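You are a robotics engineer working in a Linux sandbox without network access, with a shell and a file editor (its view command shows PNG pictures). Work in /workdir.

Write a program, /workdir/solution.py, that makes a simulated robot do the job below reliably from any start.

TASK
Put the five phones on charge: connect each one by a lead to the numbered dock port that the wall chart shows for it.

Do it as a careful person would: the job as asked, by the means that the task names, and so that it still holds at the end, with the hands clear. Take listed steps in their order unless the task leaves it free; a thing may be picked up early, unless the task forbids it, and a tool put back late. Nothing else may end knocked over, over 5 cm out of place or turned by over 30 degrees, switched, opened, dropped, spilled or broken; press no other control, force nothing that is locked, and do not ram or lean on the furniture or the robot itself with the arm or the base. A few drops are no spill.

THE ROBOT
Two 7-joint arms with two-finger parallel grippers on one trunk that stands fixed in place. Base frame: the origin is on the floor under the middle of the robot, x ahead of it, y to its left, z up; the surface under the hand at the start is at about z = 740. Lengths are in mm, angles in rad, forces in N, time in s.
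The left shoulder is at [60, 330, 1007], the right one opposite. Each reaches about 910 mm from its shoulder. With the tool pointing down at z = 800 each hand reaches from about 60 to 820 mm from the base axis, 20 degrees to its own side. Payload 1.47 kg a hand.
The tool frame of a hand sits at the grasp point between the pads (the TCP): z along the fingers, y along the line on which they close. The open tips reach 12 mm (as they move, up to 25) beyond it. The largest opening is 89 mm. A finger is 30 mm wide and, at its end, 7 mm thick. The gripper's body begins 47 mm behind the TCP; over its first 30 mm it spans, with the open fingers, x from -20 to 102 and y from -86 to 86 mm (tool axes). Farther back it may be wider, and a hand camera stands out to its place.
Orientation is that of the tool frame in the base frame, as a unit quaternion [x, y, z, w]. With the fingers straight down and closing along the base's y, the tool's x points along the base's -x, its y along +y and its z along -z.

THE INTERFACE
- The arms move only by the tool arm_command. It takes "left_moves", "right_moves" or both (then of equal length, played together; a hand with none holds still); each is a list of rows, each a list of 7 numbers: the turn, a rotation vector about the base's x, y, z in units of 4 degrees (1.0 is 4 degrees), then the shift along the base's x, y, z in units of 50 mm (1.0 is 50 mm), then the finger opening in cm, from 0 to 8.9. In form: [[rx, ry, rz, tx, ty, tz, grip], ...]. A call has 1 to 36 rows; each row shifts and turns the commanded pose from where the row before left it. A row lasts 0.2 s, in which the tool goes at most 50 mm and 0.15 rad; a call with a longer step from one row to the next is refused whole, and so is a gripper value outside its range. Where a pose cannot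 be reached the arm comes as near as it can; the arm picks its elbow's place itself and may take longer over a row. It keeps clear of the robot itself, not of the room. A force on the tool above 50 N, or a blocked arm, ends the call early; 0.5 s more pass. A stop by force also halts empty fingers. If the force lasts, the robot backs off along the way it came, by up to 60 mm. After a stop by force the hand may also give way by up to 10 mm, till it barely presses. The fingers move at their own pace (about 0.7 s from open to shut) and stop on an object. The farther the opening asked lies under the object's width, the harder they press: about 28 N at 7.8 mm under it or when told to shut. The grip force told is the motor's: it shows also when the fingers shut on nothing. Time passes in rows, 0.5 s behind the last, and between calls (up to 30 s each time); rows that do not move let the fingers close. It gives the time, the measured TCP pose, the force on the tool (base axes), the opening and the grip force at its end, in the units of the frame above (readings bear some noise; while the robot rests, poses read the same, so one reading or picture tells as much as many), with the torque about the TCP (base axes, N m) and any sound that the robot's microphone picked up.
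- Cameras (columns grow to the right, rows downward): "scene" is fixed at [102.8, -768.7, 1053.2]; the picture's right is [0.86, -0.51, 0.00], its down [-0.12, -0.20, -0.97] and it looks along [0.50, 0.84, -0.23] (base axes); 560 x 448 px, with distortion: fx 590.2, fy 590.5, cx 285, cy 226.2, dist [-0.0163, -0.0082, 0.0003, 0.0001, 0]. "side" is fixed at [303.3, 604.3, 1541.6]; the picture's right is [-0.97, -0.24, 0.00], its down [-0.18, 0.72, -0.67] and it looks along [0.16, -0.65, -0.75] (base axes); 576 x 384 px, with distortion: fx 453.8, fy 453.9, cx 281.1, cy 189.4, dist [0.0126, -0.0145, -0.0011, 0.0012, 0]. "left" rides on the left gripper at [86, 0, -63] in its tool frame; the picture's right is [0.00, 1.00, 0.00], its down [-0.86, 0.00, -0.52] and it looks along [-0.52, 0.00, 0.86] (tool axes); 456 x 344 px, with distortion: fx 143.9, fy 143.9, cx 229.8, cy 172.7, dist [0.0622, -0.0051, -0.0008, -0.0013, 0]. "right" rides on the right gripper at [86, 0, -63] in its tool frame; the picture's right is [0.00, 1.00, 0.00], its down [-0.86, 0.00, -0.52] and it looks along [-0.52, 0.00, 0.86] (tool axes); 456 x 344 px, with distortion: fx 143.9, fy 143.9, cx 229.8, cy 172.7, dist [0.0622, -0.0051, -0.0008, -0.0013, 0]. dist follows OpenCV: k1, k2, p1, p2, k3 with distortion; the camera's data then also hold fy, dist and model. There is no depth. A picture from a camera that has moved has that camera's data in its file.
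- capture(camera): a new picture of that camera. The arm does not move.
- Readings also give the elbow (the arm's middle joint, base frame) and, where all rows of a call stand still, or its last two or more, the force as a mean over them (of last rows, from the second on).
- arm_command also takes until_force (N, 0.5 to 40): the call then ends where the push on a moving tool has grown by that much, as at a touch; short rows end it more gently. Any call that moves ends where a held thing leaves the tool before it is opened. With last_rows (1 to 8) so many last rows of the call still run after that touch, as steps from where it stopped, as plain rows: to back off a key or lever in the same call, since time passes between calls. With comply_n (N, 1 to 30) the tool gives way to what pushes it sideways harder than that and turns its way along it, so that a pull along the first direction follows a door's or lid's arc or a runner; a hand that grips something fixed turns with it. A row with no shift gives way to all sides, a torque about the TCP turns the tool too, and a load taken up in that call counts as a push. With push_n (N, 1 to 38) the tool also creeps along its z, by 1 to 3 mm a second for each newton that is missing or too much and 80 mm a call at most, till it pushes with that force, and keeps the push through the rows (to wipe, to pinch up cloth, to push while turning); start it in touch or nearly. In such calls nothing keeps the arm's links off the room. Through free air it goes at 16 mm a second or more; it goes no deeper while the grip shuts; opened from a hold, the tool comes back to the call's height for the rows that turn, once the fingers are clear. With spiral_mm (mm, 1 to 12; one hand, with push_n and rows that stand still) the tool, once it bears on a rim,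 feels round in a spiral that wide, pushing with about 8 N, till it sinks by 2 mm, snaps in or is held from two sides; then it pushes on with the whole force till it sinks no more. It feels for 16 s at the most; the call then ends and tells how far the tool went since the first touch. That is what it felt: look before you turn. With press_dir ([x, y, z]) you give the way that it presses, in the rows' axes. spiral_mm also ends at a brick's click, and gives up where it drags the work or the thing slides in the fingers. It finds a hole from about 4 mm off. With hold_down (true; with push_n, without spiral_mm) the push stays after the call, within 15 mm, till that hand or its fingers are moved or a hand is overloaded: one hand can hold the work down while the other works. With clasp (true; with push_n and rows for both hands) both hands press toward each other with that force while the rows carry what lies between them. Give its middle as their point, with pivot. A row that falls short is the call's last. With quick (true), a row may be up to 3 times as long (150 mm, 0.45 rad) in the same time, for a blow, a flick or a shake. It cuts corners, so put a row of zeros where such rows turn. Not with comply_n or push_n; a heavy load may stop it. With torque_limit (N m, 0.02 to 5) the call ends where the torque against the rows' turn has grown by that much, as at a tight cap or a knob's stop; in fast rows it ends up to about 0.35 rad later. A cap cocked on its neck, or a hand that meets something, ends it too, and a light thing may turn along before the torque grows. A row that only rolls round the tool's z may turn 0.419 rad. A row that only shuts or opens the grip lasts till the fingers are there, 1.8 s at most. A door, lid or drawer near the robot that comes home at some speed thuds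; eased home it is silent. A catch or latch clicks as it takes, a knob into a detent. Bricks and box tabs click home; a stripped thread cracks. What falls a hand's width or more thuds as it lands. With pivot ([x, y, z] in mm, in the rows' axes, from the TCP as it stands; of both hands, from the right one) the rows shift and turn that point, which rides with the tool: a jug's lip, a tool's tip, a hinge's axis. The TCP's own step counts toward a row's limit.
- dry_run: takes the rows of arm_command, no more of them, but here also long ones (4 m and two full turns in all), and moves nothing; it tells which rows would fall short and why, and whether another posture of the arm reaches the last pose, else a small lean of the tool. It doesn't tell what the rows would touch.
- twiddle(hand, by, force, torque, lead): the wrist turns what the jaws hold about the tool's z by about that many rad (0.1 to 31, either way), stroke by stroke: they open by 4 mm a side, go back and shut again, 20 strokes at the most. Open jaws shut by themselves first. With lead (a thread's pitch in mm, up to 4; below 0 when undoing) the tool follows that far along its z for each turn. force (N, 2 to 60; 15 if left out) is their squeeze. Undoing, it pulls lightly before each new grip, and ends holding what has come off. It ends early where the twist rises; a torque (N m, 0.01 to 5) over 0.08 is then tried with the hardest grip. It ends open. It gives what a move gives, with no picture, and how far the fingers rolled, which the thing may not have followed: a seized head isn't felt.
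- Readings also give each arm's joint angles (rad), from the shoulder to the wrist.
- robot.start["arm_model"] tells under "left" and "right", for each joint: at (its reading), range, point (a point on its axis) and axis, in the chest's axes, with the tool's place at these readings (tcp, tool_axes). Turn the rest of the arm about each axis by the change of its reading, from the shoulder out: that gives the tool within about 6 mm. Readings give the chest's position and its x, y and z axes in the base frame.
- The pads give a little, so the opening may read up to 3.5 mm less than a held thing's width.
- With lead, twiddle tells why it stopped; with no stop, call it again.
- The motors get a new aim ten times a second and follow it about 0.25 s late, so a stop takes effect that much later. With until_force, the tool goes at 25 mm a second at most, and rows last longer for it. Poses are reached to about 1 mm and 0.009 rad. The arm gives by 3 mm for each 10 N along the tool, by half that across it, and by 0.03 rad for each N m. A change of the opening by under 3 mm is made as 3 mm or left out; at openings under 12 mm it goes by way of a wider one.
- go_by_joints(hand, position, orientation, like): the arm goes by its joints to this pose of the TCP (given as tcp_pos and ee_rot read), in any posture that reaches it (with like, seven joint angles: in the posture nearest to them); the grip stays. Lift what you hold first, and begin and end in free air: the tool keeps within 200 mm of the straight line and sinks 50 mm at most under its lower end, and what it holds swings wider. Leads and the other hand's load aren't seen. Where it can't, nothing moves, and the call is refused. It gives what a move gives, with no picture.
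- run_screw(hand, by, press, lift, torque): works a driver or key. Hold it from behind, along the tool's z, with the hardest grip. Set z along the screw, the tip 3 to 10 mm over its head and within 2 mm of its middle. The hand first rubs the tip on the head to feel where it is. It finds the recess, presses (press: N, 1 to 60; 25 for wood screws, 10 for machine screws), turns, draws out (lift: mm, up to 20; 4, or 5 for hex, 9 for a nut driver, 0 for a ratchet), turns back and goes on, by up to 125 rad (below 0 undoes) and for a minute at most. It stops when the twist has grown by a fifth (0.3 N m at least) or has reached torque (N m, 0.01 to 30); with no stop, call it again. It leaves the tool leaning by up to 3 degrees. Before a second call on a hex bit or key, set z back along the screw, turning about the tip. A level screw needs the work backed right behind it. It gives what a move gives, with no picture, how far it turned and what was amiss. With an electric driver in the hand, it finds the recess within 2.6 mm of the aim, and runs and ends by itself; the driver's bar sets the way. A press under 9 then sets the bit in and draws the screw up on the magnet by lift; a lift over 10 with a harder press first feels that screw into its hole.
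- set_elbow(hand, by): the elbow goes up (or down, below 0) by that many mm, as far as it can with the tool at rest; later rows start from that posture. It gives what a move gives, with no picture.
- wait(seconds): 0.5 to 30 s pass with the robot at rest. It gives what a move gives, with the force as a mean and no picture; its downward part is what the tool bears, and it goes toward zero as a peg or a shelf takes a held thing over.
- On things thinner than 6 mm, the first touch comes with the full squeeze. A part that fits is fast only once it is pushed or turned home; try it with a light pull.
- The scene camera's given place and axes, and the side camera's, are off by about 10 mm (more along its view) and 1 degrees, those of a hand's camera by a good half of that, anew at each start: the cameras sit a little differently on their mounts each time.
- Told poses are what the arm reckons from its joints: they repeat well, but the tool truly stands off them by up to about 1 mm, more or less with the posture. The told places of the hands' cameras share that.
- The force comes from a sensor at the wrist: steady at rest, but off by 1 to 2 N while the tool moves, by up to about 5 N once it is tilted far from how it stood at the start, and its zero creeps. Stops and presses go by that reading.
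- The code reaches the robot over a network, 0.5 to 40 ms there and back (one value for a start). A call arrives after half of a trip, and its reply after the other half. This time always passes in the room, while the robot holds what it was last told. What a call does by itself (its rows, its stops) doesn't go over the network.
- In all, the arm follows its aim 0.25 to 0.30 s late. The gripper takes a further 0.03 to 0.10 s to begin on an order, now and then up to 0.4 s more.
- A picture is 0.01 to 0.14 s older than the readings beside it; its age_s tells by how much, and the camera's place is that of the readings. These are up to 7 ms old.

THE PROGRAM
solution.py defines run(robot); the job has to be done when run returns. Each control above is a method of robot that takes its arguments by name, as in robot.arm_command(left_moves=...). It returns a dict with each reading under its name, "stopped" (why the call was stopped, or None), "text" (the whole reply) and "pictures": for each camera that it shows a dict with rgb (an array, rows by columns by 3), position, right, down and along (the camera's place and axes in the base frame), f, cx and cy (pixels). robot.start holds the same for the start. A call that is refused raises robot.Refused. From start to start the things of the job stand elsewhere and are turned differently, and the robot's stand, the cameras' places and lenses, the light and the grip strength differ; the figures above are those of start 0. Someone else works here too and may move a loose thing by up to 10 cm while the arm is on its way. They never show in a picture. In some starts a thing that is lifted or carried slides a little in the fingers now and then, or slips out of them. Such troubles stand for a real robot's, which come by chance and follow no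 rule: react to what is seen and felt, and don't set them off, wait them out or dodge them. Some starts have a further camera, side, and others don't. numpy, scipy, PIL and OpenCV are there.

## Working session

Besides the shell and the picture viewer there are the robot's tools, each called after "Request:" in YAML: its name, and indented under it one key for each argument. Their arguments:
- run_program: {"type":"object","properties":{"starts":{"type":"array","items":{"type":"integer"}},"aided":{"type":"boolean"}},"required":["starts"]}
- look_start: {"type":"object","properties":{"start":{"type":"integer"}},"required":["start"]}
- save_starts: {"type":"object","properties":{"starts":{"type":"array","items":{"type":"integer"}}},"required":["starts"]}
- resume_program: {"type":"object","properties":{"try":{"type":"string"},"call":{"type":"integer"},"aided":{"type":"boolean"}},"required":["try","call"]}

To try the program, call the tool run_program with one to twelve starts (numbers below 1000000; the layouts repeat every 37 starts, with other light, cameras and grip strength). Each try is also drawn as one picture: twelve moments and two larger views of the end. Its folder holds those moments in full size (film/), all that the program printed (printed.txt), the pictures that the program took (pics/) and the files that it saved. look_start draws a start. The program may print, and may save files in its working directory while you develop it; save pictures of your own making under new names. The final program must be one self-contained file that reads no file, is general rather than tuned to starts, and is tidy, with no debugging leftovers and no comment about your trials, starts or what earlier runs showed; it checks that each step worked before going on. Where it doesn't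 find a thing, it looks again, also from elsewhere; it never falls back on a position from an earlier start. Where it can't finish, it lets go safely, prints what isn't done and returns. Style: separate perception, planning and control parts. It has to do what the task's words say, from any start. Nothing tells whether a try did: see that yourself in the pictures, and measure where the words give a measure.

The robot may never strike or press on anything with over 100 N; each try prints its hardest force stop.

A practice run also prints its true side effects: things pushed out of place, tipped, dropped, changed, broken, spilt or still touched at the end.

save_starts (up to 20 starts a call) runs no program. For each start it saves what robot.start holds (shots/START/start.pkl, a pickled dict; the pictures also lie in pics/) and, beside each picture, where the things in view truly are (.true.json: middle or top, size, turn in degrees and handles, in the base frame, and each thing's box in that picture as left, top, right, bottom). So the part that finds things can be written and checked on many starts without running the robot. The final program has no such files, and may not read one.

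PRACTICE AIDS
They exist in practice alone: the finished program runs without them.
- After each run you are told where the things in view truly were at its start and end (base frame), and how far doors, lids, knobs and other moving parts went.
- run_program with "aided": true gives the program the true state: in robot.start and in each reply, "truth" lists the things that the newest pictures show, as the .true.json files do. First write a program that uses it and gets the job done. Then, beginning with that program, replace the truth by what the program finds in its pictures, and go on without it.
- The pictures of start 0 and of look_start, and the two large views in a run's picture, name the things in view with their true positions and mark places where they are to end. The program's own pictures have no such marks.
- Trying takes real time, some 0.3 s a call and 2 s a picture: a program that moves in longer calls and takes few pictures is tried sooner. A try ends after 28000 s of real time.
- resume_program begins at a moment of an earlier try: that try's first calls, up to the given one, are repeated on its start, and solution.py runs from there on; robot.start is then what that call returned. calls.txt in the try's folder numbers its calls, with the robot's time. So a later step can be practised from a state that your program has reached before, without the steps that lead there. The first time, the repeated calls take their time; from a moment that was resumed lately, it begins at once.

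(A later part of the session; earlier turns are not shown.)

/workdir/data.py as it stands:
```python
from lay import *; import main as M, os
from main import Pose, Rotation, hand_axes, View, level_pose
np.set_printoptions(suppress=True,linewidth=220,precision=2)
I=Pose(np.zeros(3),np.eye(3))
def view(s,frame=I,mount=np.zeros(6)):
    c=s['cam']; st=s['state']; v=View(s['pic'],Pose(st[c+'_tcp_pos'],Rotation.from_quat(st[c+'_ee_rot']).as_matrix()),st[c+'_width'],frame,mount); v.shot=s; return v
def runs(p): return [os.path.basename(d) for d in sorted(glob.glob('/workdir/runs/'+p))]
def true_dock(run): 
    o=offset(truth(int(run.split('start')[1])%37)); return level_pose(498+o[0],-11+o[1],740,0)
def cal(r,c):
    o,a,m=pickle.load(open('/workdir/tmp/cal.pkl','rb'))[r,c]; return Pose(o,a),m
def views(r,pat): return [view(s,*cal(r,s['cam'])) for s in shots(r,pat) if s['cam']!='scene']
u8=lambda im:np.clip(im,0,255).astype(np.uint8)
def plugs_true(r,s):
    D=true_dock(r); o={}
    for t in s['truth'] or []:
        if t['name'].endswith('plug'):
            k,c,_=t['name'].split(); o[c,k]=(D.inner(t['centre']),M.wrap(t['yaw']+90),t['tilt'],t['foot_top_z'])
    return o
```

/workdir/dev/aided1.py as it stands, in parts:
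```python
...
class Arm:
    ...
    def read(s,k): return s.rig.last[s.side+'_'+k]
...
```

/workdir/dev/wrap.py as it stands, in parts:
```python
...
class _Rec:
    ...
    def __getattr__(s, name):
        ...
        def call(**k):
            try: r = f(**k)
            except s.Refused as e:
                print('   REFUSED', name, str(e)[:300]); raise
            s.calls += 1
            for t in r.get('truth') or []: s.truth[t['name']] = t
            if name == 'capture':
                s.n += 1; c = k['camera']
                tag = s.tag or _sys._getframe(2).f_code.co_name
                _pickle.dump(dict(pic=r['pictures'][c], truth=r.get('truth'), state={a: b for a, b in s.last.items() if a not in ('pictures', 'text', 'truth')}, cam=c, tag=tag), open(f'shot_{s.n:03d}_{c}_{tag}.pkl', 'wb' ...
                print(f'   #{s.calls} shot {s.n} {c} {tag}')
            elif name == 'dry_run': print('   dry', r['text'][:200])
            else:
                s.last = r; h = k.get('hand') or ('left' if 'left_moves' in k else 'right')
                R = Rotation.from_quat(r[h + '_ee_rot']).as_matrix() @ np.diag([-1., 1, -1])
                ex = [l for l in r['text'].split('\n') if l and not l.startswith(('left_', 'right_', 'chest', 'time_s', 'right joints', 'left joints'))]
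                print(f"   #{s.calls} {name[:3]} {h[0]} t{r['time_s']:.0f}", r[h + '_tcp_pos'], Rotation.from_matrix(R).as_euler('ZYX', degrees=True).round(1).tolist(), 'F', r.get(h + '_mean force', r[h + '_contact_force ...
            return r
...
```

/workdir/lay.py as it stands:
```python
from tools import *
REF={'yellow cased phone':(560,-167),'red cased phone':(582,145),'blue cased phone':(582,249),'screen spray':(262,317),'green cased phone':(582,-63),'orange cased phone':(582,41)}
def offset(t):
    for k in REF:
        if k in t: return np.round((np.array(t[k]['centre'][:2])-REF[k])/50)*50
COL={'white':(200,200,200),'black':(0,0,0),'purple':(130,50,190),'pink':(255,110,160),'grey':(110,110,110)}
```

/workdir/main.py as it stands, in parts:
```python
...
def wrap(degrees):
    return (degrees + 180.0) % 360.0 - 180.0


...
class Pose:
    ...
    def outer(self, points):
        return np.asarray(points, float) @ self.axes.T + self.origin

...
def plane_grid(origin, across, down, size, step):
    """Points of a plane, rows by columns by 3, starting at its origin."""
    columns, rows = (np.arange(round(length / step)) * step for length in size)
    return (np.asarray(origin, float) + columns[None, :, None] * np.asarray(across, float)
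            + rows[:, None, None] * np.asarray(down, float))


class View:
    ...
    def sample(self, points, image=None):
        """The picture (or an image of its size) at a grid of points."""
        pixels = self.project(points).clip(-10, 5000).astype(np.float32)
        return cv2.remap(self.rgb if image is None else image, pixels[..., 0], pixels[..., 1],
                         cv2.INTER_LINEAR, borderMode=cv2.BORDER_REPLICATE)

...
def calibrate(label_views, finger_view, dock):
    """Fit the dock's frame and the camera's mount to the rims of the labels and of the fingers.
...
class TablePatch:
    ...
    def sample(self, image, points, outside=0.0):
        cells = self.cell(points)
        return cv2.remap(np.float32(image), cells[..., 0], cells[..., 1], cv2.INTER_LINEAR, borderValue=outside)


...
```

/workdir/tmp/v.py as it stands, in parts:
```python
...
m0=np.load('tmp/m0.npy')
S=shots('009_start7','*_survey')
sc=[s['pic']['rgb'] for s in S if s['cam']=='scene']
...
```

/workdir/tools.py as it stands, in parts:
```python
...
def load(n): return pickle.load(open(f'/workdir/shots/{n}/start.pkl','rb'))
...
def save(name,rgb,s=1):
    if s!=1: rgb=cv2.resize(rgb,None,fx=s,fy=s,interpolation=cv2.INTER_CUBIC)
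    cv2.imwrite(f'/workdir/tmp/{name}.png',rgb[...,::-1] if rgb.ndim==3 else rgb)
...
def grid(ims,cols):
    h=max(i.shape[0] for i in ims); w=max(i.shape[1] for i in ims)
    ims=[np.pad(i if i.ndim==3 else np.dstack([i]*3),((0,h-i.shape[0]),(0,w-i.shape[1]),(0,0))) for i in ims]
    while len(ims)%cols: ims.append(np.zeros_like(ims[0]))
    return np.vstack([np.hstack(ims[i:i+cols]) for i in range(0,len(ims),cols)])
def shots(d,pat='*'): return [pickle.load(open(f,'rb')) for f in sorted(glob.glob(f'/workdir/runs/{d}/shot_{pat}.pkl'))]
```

```bash
cd /workdir; cat > rv.py <<'E'
from data import *
import re,sys
def calib(r):
    out={}
    for c in('left','right'):
        V=[view(s) for s in shots(r,f'*{c}_calibrate_arm')][-6:]
        F,m,e=M.calibrate(V[:-1],V[-1],true_dock(r)); out[r,c]=(F.origin,F.axes,m)
    p=pickle.load(open('/workdir/tmp/cal.pkl','rb')); p.update(out); pickle.dump(p,open('/workdir/tmp/cal.pkl','wb'))
def need(r):
    if (r,'left') not in pickle.load(open('/workdir/tmp/cal.pkl','rb')): calib(r)
def top(V,step=1.6):
    g=M.plane_grid([50,340,20],[0,-1,0],[-1,0,0],(640,290),step)
    Y=np.array([v.camera.origin[1] for v in V]); k=np.abs(g[...,1][...,None]-Y).argmin(-1)
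    im=np.zeros(g.shape)
    for i,v in enumerate(V): im[k==i]=v.sample(g)[k==i]
    return u8(im)
if __name__=='__main__':
    r=runs(sys.argv[1])[-1]; need(r); V=views(r,'*survey'); a,b=int(sys.argv[2]),int(sys.argv[3])
    save('a',grid([top(V[4*i:4*i+4]) for i in range(a,min(b,len(V)//4))],3))
E
python rv.py 012_start0 0 12
```

```text
(no output)
```

View /workdir/tmp/a.png

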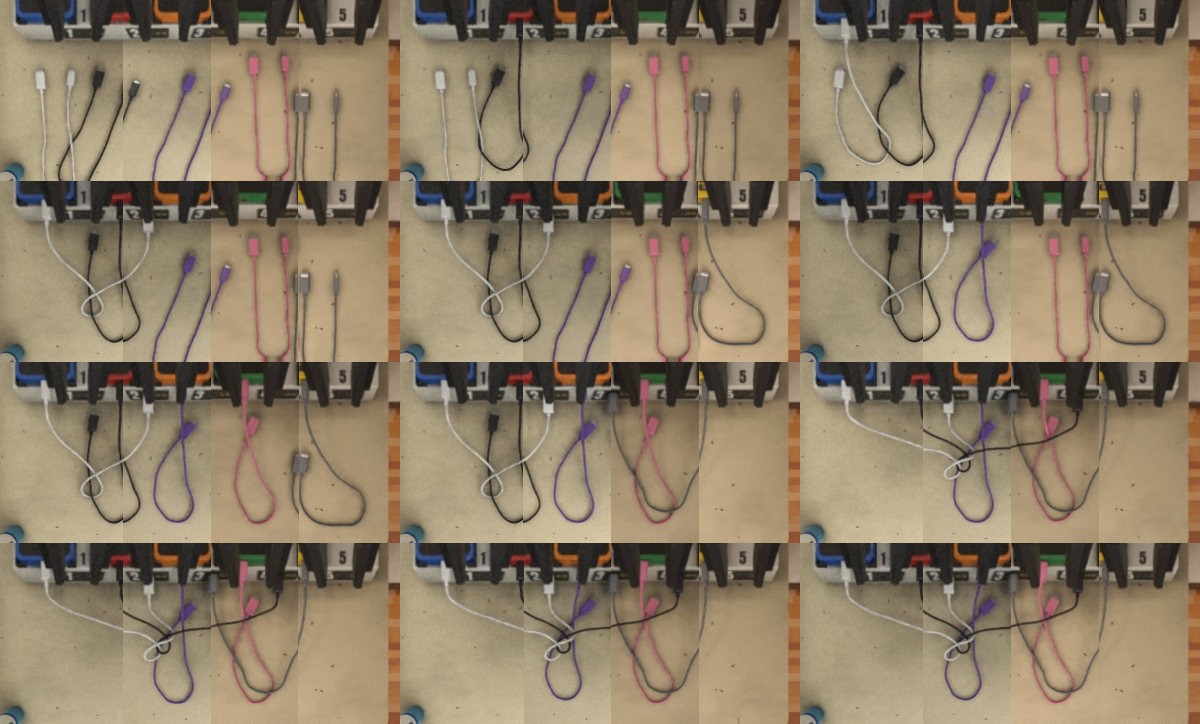

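```bash
cd /workdir; grep -n -B6 -A3 "50 N\|force" runs/012_start18/log.txt | grep -v "push on" | cut -c1-240 | grep -n -i -B7 -A2 "above\|overload\|50" | head -40; echo; grep -h "SEATED" runs/012_*/log.txt | sed 's/.*lead.s \(....\).*\((.*)\)/\1 \2/' | awk '{print $1,$2,$3}' | sort | uniq -c; grep -h "^   #" runs/012_*/log.txt | sed 's/.* q [^ ]* //' | grep -v "shot\|^$\|^[-0-9., ]*\]* *$" | sed 's/[0-9.]\+/N/g' | cut -c1-170 | sort | uniq -c | sort -rn | head -12
```

```text
1-51-TASK white lead's slim plug into phone 1 from the left
2:52-   #46 arm l t65 [457.3, 190.1, 850.1] [-21.9, -0.2, -0.2] F [-0.1, 0.0, 0.2] w 18.2 q -2.8 
3-53-   #47 shot 20 left inspect
4-54-INSPECT (array([-90.1, 222.7]), -21, False, 0.93, 0) err (array([0.9, 0.1]), -1, [740.0, 748.0])
5-55-   #48 arm l t67 [402.5, 213.1, 834.8] [-21.1, -0.0, -0.1] F [-0.1, 0.1, 0.0] w 18.2 q -2.7 
6-56-   #49 arm l t70 [402.5, 212.8, 771.3] [-21.2, -0.0, -0.1] F [-0.1, 0.2, 0.1] w 18.2 q -2.7 
7:57:   #50 arm l t72 [402.6, 213.2, 765.6] [-21.1, 0.0, 0.0] F [0.0, 0.0, 0.5] w 18.2 q -2.6 stopped in row 7 (left hand): the force on the tool changed by as much as was asked; the commanded pose now lies on the row's line, as far along as 
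8-58-   #51 arm l t73 [402.6, 213.1, 765.6] [-21.2, 0.0, 0.0] F [0.0, 0.0, 0.3] w 18.2 q -2.6 
9-59-   #52 arm l t74 [402.6, 212.7, 766.4] [-21.2, -0.0, -0.1] F [-0.26, 0.16, 0.79] w 12.5 q -2.6 
--
34-171-TASK pink lead's slim plug into phone 4 from the left
35-172-   #145 arm r t203 [464.9, -127.9, 849.7] [13.8, -0.1, 0.1] F [-0.3, 0.3, -0.2] w 17.9 q -2.5 
36-173-   #146 shot 41 right inspect
37-174-INSPECT (array([ -86. , -130.5]), 14, False, 0.88, 0) err (array([ 0.3, -0.4]), 0, [740.0, 748.0])
38-175-   #147 arm r t204 [407.1, -143.0, 834.2] [13.7, -0.1, 0.1] F [0.1, 0.6, -0.1] w 17.9 q -2.5 
39-176-   #148 arm r t208 [407.4, -143.1, 771.0] [13.7, -0.1, 0.1] F [-0.4, 0.2, -0.2] w 17.9 q -2.4 
40-177:   #149 arm r t210 [407.4, -143.0, 765.3] [13.7, -0.1, 0.1] F [-0.5, 0.3, 0.2] w 17.9 q -2.4 stopped in row 7 (right hand): the force on the tool changed by as much as was asked; the commanded pose now lies on the row's line, as far alo
41:178-   #150 arm r t210 [407.6, -143.0, 766.4] [13.7, -0.1, 0.1] F [-0.1, 0.3, -0.2] w 17.9 q -2.4 
42-179-   #151 arm r t212 [407.5, -143.0, 766.4] [13.7, -0.1, 0.1] F [-0.33, 0.37, -0.01] w 12.5 q -2.4 
43-180-GRIP pink lead's slim plug into phone 4 from the left rest 0.9 width 12.5 crowding 0
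--
72-274-   #229 arm r t323 [431.0, -205.6, 766.6] [0.2, -0.0, 0.2] F [-0.51, 0.05, 0.31] w 22.1 q -2.1 
73-275-   #230 arm r t325 [429.4, -205.2, 849.2] [0.2, -0.0, 0.2] F [-0.5, 0.1, 0.1] w 22.1 q -2.2 
74-276-   #231 arm r t326 [456.8, -216.2, 874.4] [-0.2, 14.9, -0.0] F [0.3, -0.4, 0.3] w 22.1 q -2.3 
75---
76-291-   #244 go_ r t344 [480.7, -256.9, 939.6] [-52.2, 0.1, -0.1] F [-0.3, 0.3, 0.2] w 22.1 q [-1.4, 0.7, 1.8, 2.2, -0.7, 1.3, -1.5] 
77-292-   #245 arm r t346 [480.3, -256.9, 849.1] [-52.2, 0.1, -0.1] F [-0.5, 0.2, 0.5] w 22.1 q -1.4 
78-293-   #246 shot 61 right inspect
79:294-INSPECT (array([ -50.3, -202. ]), -52, False, 0.9, 0) err (array([1.2, 0.2]), -1, [740.0, 749.0])
80-295-   #247 arm r t347 [444.3, -209.8, 834.2] [-52.2, 0.0, 0.0] F [-0.3, 0.0, -0.2] w 22.1 q -1.3 
81:296-   #248 arm r t350 [443.8, -209.1, 770.8] [-52.2, 0.1, -0.1] F [-0.4, 0.2, 0.6] w 22.1 q -1.2 
82-297:   #249 arm r t352 [443.7, -209.1, 765.4] [-52.2, 0.0, 0.0] F [-0.8, 0.4, 0.3] w 22.1 q -1.2 stopped in row 7 (right hand): the force on the tool changed by as much as was asked; the commanded pose now lies on the row's line, as far alo
83:298-   #250 arm r t353 [443.7, -209.2, 765.4] [-52.2, 0.1, -0.1] F [-0.5, 0.6, 0.3] w 22.1 q -1.2 
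84-299-   #251 arm r t354 [443.7, -209.0, 766.3] [-52.2, 0.1, -0.1] F [-0.63, 0.22, 0.19] w 16.0 q -1.2 
85-300-GRIP grey lead's wide plug into port 3 rest 1.0 width 16.0 crowding 0
86---
87:329-STATE whW -70,273,-24 c59 | blW -48,144,-34 c10 | puW -58,41,-26 c73 | piW -50,-77,-50 c47
88-330-TASK black lead's wide plug into port 4
89-331-   #277 arm l t393 [495.9, 101.4, 849.4] [-34.0, -0.0, -0.1] F [0.1, -0.2, 0.1] w 22.4 q -2.8 
--

      4 roun (0, 0)
     15 slim (0, 0)
      1 slim (1.4, 0)
     14 wide (0, 0)
      1 wide (1.4, 0)
    310 stops so far: N, the hardest at N N
     81 N, N, N, -N, N, -N] stops so far: N, the hardest at N N
     66 stopped in row N (right hand): the force on the tool changed by as much as was asked; the commanded pose now lies on the row's line, as far along as the tool go
     42 stopped in row N (left hand): the force on the tool changed by as much as was asked; the commanded pose now lies on the row's line, as far along as the tool got
     40 stopped in row N (right hand): the force on the tool changed by as much as was asked; the commanded pose now lies on the row's line, as far along as the tool g
     35 heard: snap
     18 stops so far: N, the hardest at N N | stopped in row N (left hand): the force on the tool changed by as much as was asked; the commanded pose now lies on the 
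      8 stopped in row N (left hand): the force on the tool changed by as much as was asked; the commanded pose now lies on the row's line, as far along as the tool go
      5 heard: pop
      4 stops so far: N, the hardest at N N | stopped in row N (right hand): the force on the tool changed by as much as was asked; the commanded pose now lies on the 
      4 stops so far: N, the hardest at N N | stopped in row N (right hand): the force on the tool changed by as much as was asked; the commanded pose now lies on the
      4 stops so far: N, the hardest at N N | stopped in row N (left hand): the force on the tool changed by as much as was asked; the commanded pose now lies on the r
```

```bash
cd /workdir; python - <<'E'
p='/workdir/dev/wrap.py'; s=open(p).read()
s=s.replace("('left_', 'right_', 'chest', 'time_s', 'right joints', 'left joints'))]","('left_', 'right_', 'chest', 'time_s', 'right joints', 'left joints', 'stops so far'))]\n                ex = ['TOUCH' if 'changed by as much' in l else l for l in ex]")
open(p,'w').write(s)
E
for r in 0 3 11 18; do grep -B3 "heard: pop" runs/012_start$r/log.txt | cut -c1-150; done | head -24; echo; grep -m1 -B5 -A2 "stops so far" runs/012_start18/log.txt | cut -c1-260; grep -A12 -m1 "SEATED" runs/012_start3/log.txt >/dev/null; grep -B16 -m1 "SEATED.*(1.4" runs/012_start0/log.txt | cut -c1-130; grep -c "go_" runs/012_start0/log.txt; grep -h "^dock\|^cal\|^chart" runs/012_*/log.txt
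```

```text
   #445 shot 112 right inspect
INSPECT (array([-41.6, -58.5]), -30, False, 0.89, 169) err (array([0.5, 0.8]), 0, [740.0, 749.0])
   #446 arm r t607 [451.0, -67.3, 834.2] [-30.0, -0.1, 0.0] F [-0.1, 0.1, -0.1] w 22.1 q -1.7 
   #447 arm r t610 [451.4, -67.4, 770.7] [-30.0, -0.1, -0.1] F [0.7, -0.7, 2.1] w 22.1 q -1.6 heard: pop
--
   #497 arm r t677 [422.4, -118.8, 769.6] [-0.1, 0.2, 0.1] F [2.1, 1.3, 0.3] w 16.1 q -2.1 
   #498 arm r t679 [423.1, -118.3, 766.2] [-0.1, 0.2, -0.0] F [1.4, 1.0, 0.2] w 16.1 q -2.1 stopped in row 6 (right hand): the force on the tool chang
   #499 arm r t680 [422.6, -118.7, 766.4] [-0.2, 0.1, 0.1] F [2.32, 0.59, 0.68] w 22.1 q -2.1 
   #500 arm r t682 [420.1, -118.6, 849.1] [0.2, -0.0, 0.1] F [-0.1, -0.1, 0.0] w 22.1 q -2.3 heard: pop
   #360 shot 92 left inspect
INSPECT (array([-20.4, 171.1]), -29, False, 0.84, 28) err (array([-0.3, -1.1]), -10, [737.0, 761.0])
   #361 arm l t487 [472.5, 162.5, 833.4] [-29.3, 0.0, 0.1] F [0.4, -0.3, 0.6] w 22.0 q -2.8 
   #362 arm l t491 [471.8, 162.7, 770.4] [-29.2, 0.0, 0.1] F [-1.6, -0.2, 1.1] w 22.0 q -2.7 heard: pop
--
   #906 shot 232 right inspect
INSPECT (array([-37.7, -58.3]), -33, False, 0.9, 157) err (array([0.5, 0.4]), 0, [740.0, 749.0])
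   #907 arm r t1188 [454.7, -66.5, 834.3] [-33.0, 0.0, 0.0] F [0.9, -0.4, 0.9] w 22.0 q -1.5 
   #908 arm r t1191 [454.6, -66.7, 770.4] [-33.0, 0.1, -0.0] F [0.1, 0.0, 0.4] w 22.0 q -1.4 heard: pop
   #384 arm r t524 [402.0, -125.7, 770.6] [-0.6, -0.2, 0.1] F [3.28, 2.76, -0.72] w 16.0 q -2.1 
   #385 arm r t526 [402.5, -126.7, 766.9] [-0.7, -0.2, 0.0] F [2.4, 2.4, -0.4] w 16.0 q -2.1 stopped in row 6 (right hand): the force on the tool chan
   #386 arm r t527 [402.8, -125.8, 767.9] [-0.9, -0.3, 0.2] F [4.31, 3.45, -0.37] w 21.2 q -2.1 
   #387 arm r t529 [399.7, -127.7, 850.2] [-1.3, -0.2, 0.1] F [0.6, -0.2, -0.1] w 21.9 q -2.2 heard: pop
INSPECT (array([-43.7,  16.2]), -21, False, 0.86, 200) err (array([ 0.7, -0.6]), 1, [740.0, 749.0])
   #649 arm l t916 [448.8, 6.9, 834.5] [-21.2, -0.2, 0.3] F [0.0, 0.0, -0.2] w 22.4 q -2.3 stops so far: 1, the hardest at 50 N

   #559 arm l t793 [491.3, -34.2, 849.1] [-29.9, 0.1, -0.0] F [0.0, 0.2, -0.3] w 22.1 q -2.5 
   #560 shot 136 left inspect
INSPECT (array([-52.2,   3.8]), -31, False, 0.74, 160) err (array([ 0.6, -1.2]), 0, [740.0, 749.0])
   #561 arm l t795 [440.9, -4.7, 834.8] [-30.9, 0.0, 0.1] F [0.1, -0.2, 0.0] w 22.1 q -2.4 
   #562 arm l t798 [442.2, -5.5, 772.9] [-30.9, -0.1, 0.1] F [1.0, 0.9, 2.4] w 22.1 q -2.4 
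   #563 arm l t799 [442.6, -5.8, 771.0] [-30.9, -0.2, 0.1] F [0.4, 0.8, 1.8] w 22.1 q -2.4 stops so far: 1, the hardest at 50 N | stopped in row 5 (left hand): the force on the tool passed its limit at 50 N (the readings are from after the stop); the 
   #564 arm l t800 [442.5, -5.8, 771.3] [-30.9, -0.1, 0.0] F [0.2, 0.5, 0.9] w 22.1 q -2.4 stops so far: 1, the hardest at 50 N
   #565 arm l t801 [443.6, -5.3, 773.7] [-30.7, -0.0, 0.3] F [0.36, 1.92, 4.44] w 2.6 q -2.4 stops so far: 1, the hardest at 50 N
   #57 arm l t81 [477.3, 144.1, 810.8] [-0.5, -0.0, -0.2] F [-3.97, 0.53, 1.44] w 12.4 q -2.3 
   #58 arm l t82 [477.8, 144.0, 811.0] [-0.6, 0.5, -0.0] F [-9.45, 1.76, 2.73] w 12.4 q -2.3 
   #59 arm l t84 [477.7, 144.2, 811.0] [-0.3, 0.7, 0.3] F [-15.13, 2.32, 5.01] w 12.4 q -2.3 
   #60 arm l t85 [477.7, 144.7, 811.9] [-0.3, 0.1, 0.1] F [-3.18, -0.97, -1.07] w 12.4 q -2.3 
   #61 arm l t87 [477.6, 144.8, 812.3] [-0.3, -0.1, 0.0] F [-1.59, -1.95, -1.41] w 12.4 q -2.3 
   #62 arm l t88 [477.6, 144.7, 812.1] [-0.2, -0.2, 0.1] F [-0.89, -0.68, -0.44] w 12.4 q -2.3 
   #63 arm l t89 [474.6, 145.0, 812.9] [-0.2, -0.2, 0.1] F [-0.4, 0.2, 0.3] w 12.4 q -2.3 
   #64 arm l t90 [473.7, 145.4, 810.4] [-0.2, -0.2, 0.1] F [-0.27, 0.28, 0.33] w 12.4 q -2.3 
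   #65 arm l t92 [477.2, 145.5, 810.8] [-0.2, 0.0, 0.2] F [-3.99, 0.64, 2.17] w 12.4 q -2.3 
   #66 arm l t93 [478.0, 145.5, 811.1] [-0.3, 0.2, 0.2] F [-6.47, 0.29, 1.73] w 12.4 q -2.3 
   #67 arm l t95 [479.1, 145.2, 811.1] [-0.5, 0.5, 0.2] F [-10.97, 0.46, 3.31] w 12.4 q -2.3 
   #68 arm l t96 [480.6, 144.8, 811.0] [-0.5, 0.7, 0.2] F [-14.3, 1.71, 4.94] w 12.4 q -2.3 
   #69 arm l t98 [480.7, 144.9, 811.1] [-0.6, 1.1, 0.5] F [-18.59, 1.78, 5.15] w 12.4 q -2.3 
   #70 arm l t100 [483.7, 145.2, 811.2] [-0.6, 1.1, 0.3] F [-17.19, -0.53, 2.08] w 12.4 q -2.3 heard: snap
   #71 arm l t101 [483.3, 145.5, 813.6] [-0.5, 0.3, -0.0] F [-4.97, -1.93, -1.52] w 12.4 q -2.3 
   #72 arm l t102 [483.2, 145.4, 813.5] [-0.3, 0.1, 0.1] F [-2.54, -0.85, -0.94] w 12.4 q -2.3 
SEATED black lead's slim plug into phone 2 from the left (1.4, 0) [6.  0.7 2.5]
54
dock [506. -15.   0.] 0.7358055114746094
cal [498.1 -11.3 739.3] [ 5.9 -1.1 -3.  -0.4  0.6  0. ] 0.1606167927384326
cal [496.6 -10.8 739. ] [-2.  -1.8 -1.6  0.8  0.3  0. ] 0.16774265468121305
chart [1, 3, 0, 4, 2] [(222, 9.0), (1, 9.2), (26, 9.8), (136, 8.5), (48, 4.1)]
dock [493. -11.   0.] 0.7808241844177246
cal [496.9 -11.6 739.2] [-3.5 -0.6  2.2 -0.3 -0.   0.3] 0.11993556842208765
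cal [497.5 -11.  740.3] [-3.2  2.6  8.8  0.3 -0.3 -1.3] 0.23519881535320486
chart [1, 3, 0, 4, 2] [(222, 9.0), (2, 9.1), (27, 9.7), (136, 8.9), (49, 4.1)]
dock [508. -18.   0.] 0.8092265129089355
cal [497.3 -11.4 739.9] [ 3.   4.4 -5.8 -0.1  0.1  0.1] 0.14837654680011897
cal [498.  -11.4 739.4] [ 9.4  1.4 -8.6  0.1  0.   0.2] 0.15183606743813843
chart [1, 3, 0, 4, 2] [(220, 9.0), (0, 9.2), (26, 9.7), (138, 9.0), (49, 4.1)]
dock [498. -13.   0.] 0.810676097869873
cal [497.  -11.3 738.9] [-2.  -2.5  1.2 -0.4 -0.1 -0. ] 0.23044332303106702
cal [497.  -10.7 739.5] [-3.8  1.4  7.7 -0.4  0.2 -0. ] 0.16483032330870243
chart [1, 3, 0, 4, 2] [(221, 9.1), (2, 9.2), (26, 9.7), (137, 8.7), (49, 4.3)]
```

```bash
cd /workdir; python - <<'E'
from rv import *
r='012_start0'; need(r)
ims=[]
for v in [views(r,'*right_calibrate_arm')[-1], views(r,'*left_grip')[0]]:
    g=v.hand.outer(M.plane_grid([15,-90,35],[0,1,0],[0,0,-1],(180,80),.3))
    im=u8(255*(v.sample(g)/255)**.55).copy()
    for y in range(-80,81,10): cv2.line(im,(int((y+90)/.3),0),(int((y+90)/.3),8),(255,0,0)); cv2.putText(im,str(y),(int((y+90)/.3)-10,20),0,.35,(255,0,0))
    for z in range(-40,31,10): cv2.line(im,(0,int((35-z)/.3)),(600,int((35-z)/.3)),(0,160,255)); cv2.putText(im,str(z),(2,int((35-z)/.3)-2),0,.35,(255,0,0))
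    print(v.opening); ims.append(im)
s=shots('009_start7','*scene_survey')[0]['pic']['rgb']
save('a',np.vstack([np.hstack(ims)]))
E
```

```text
23.7
12.4
```

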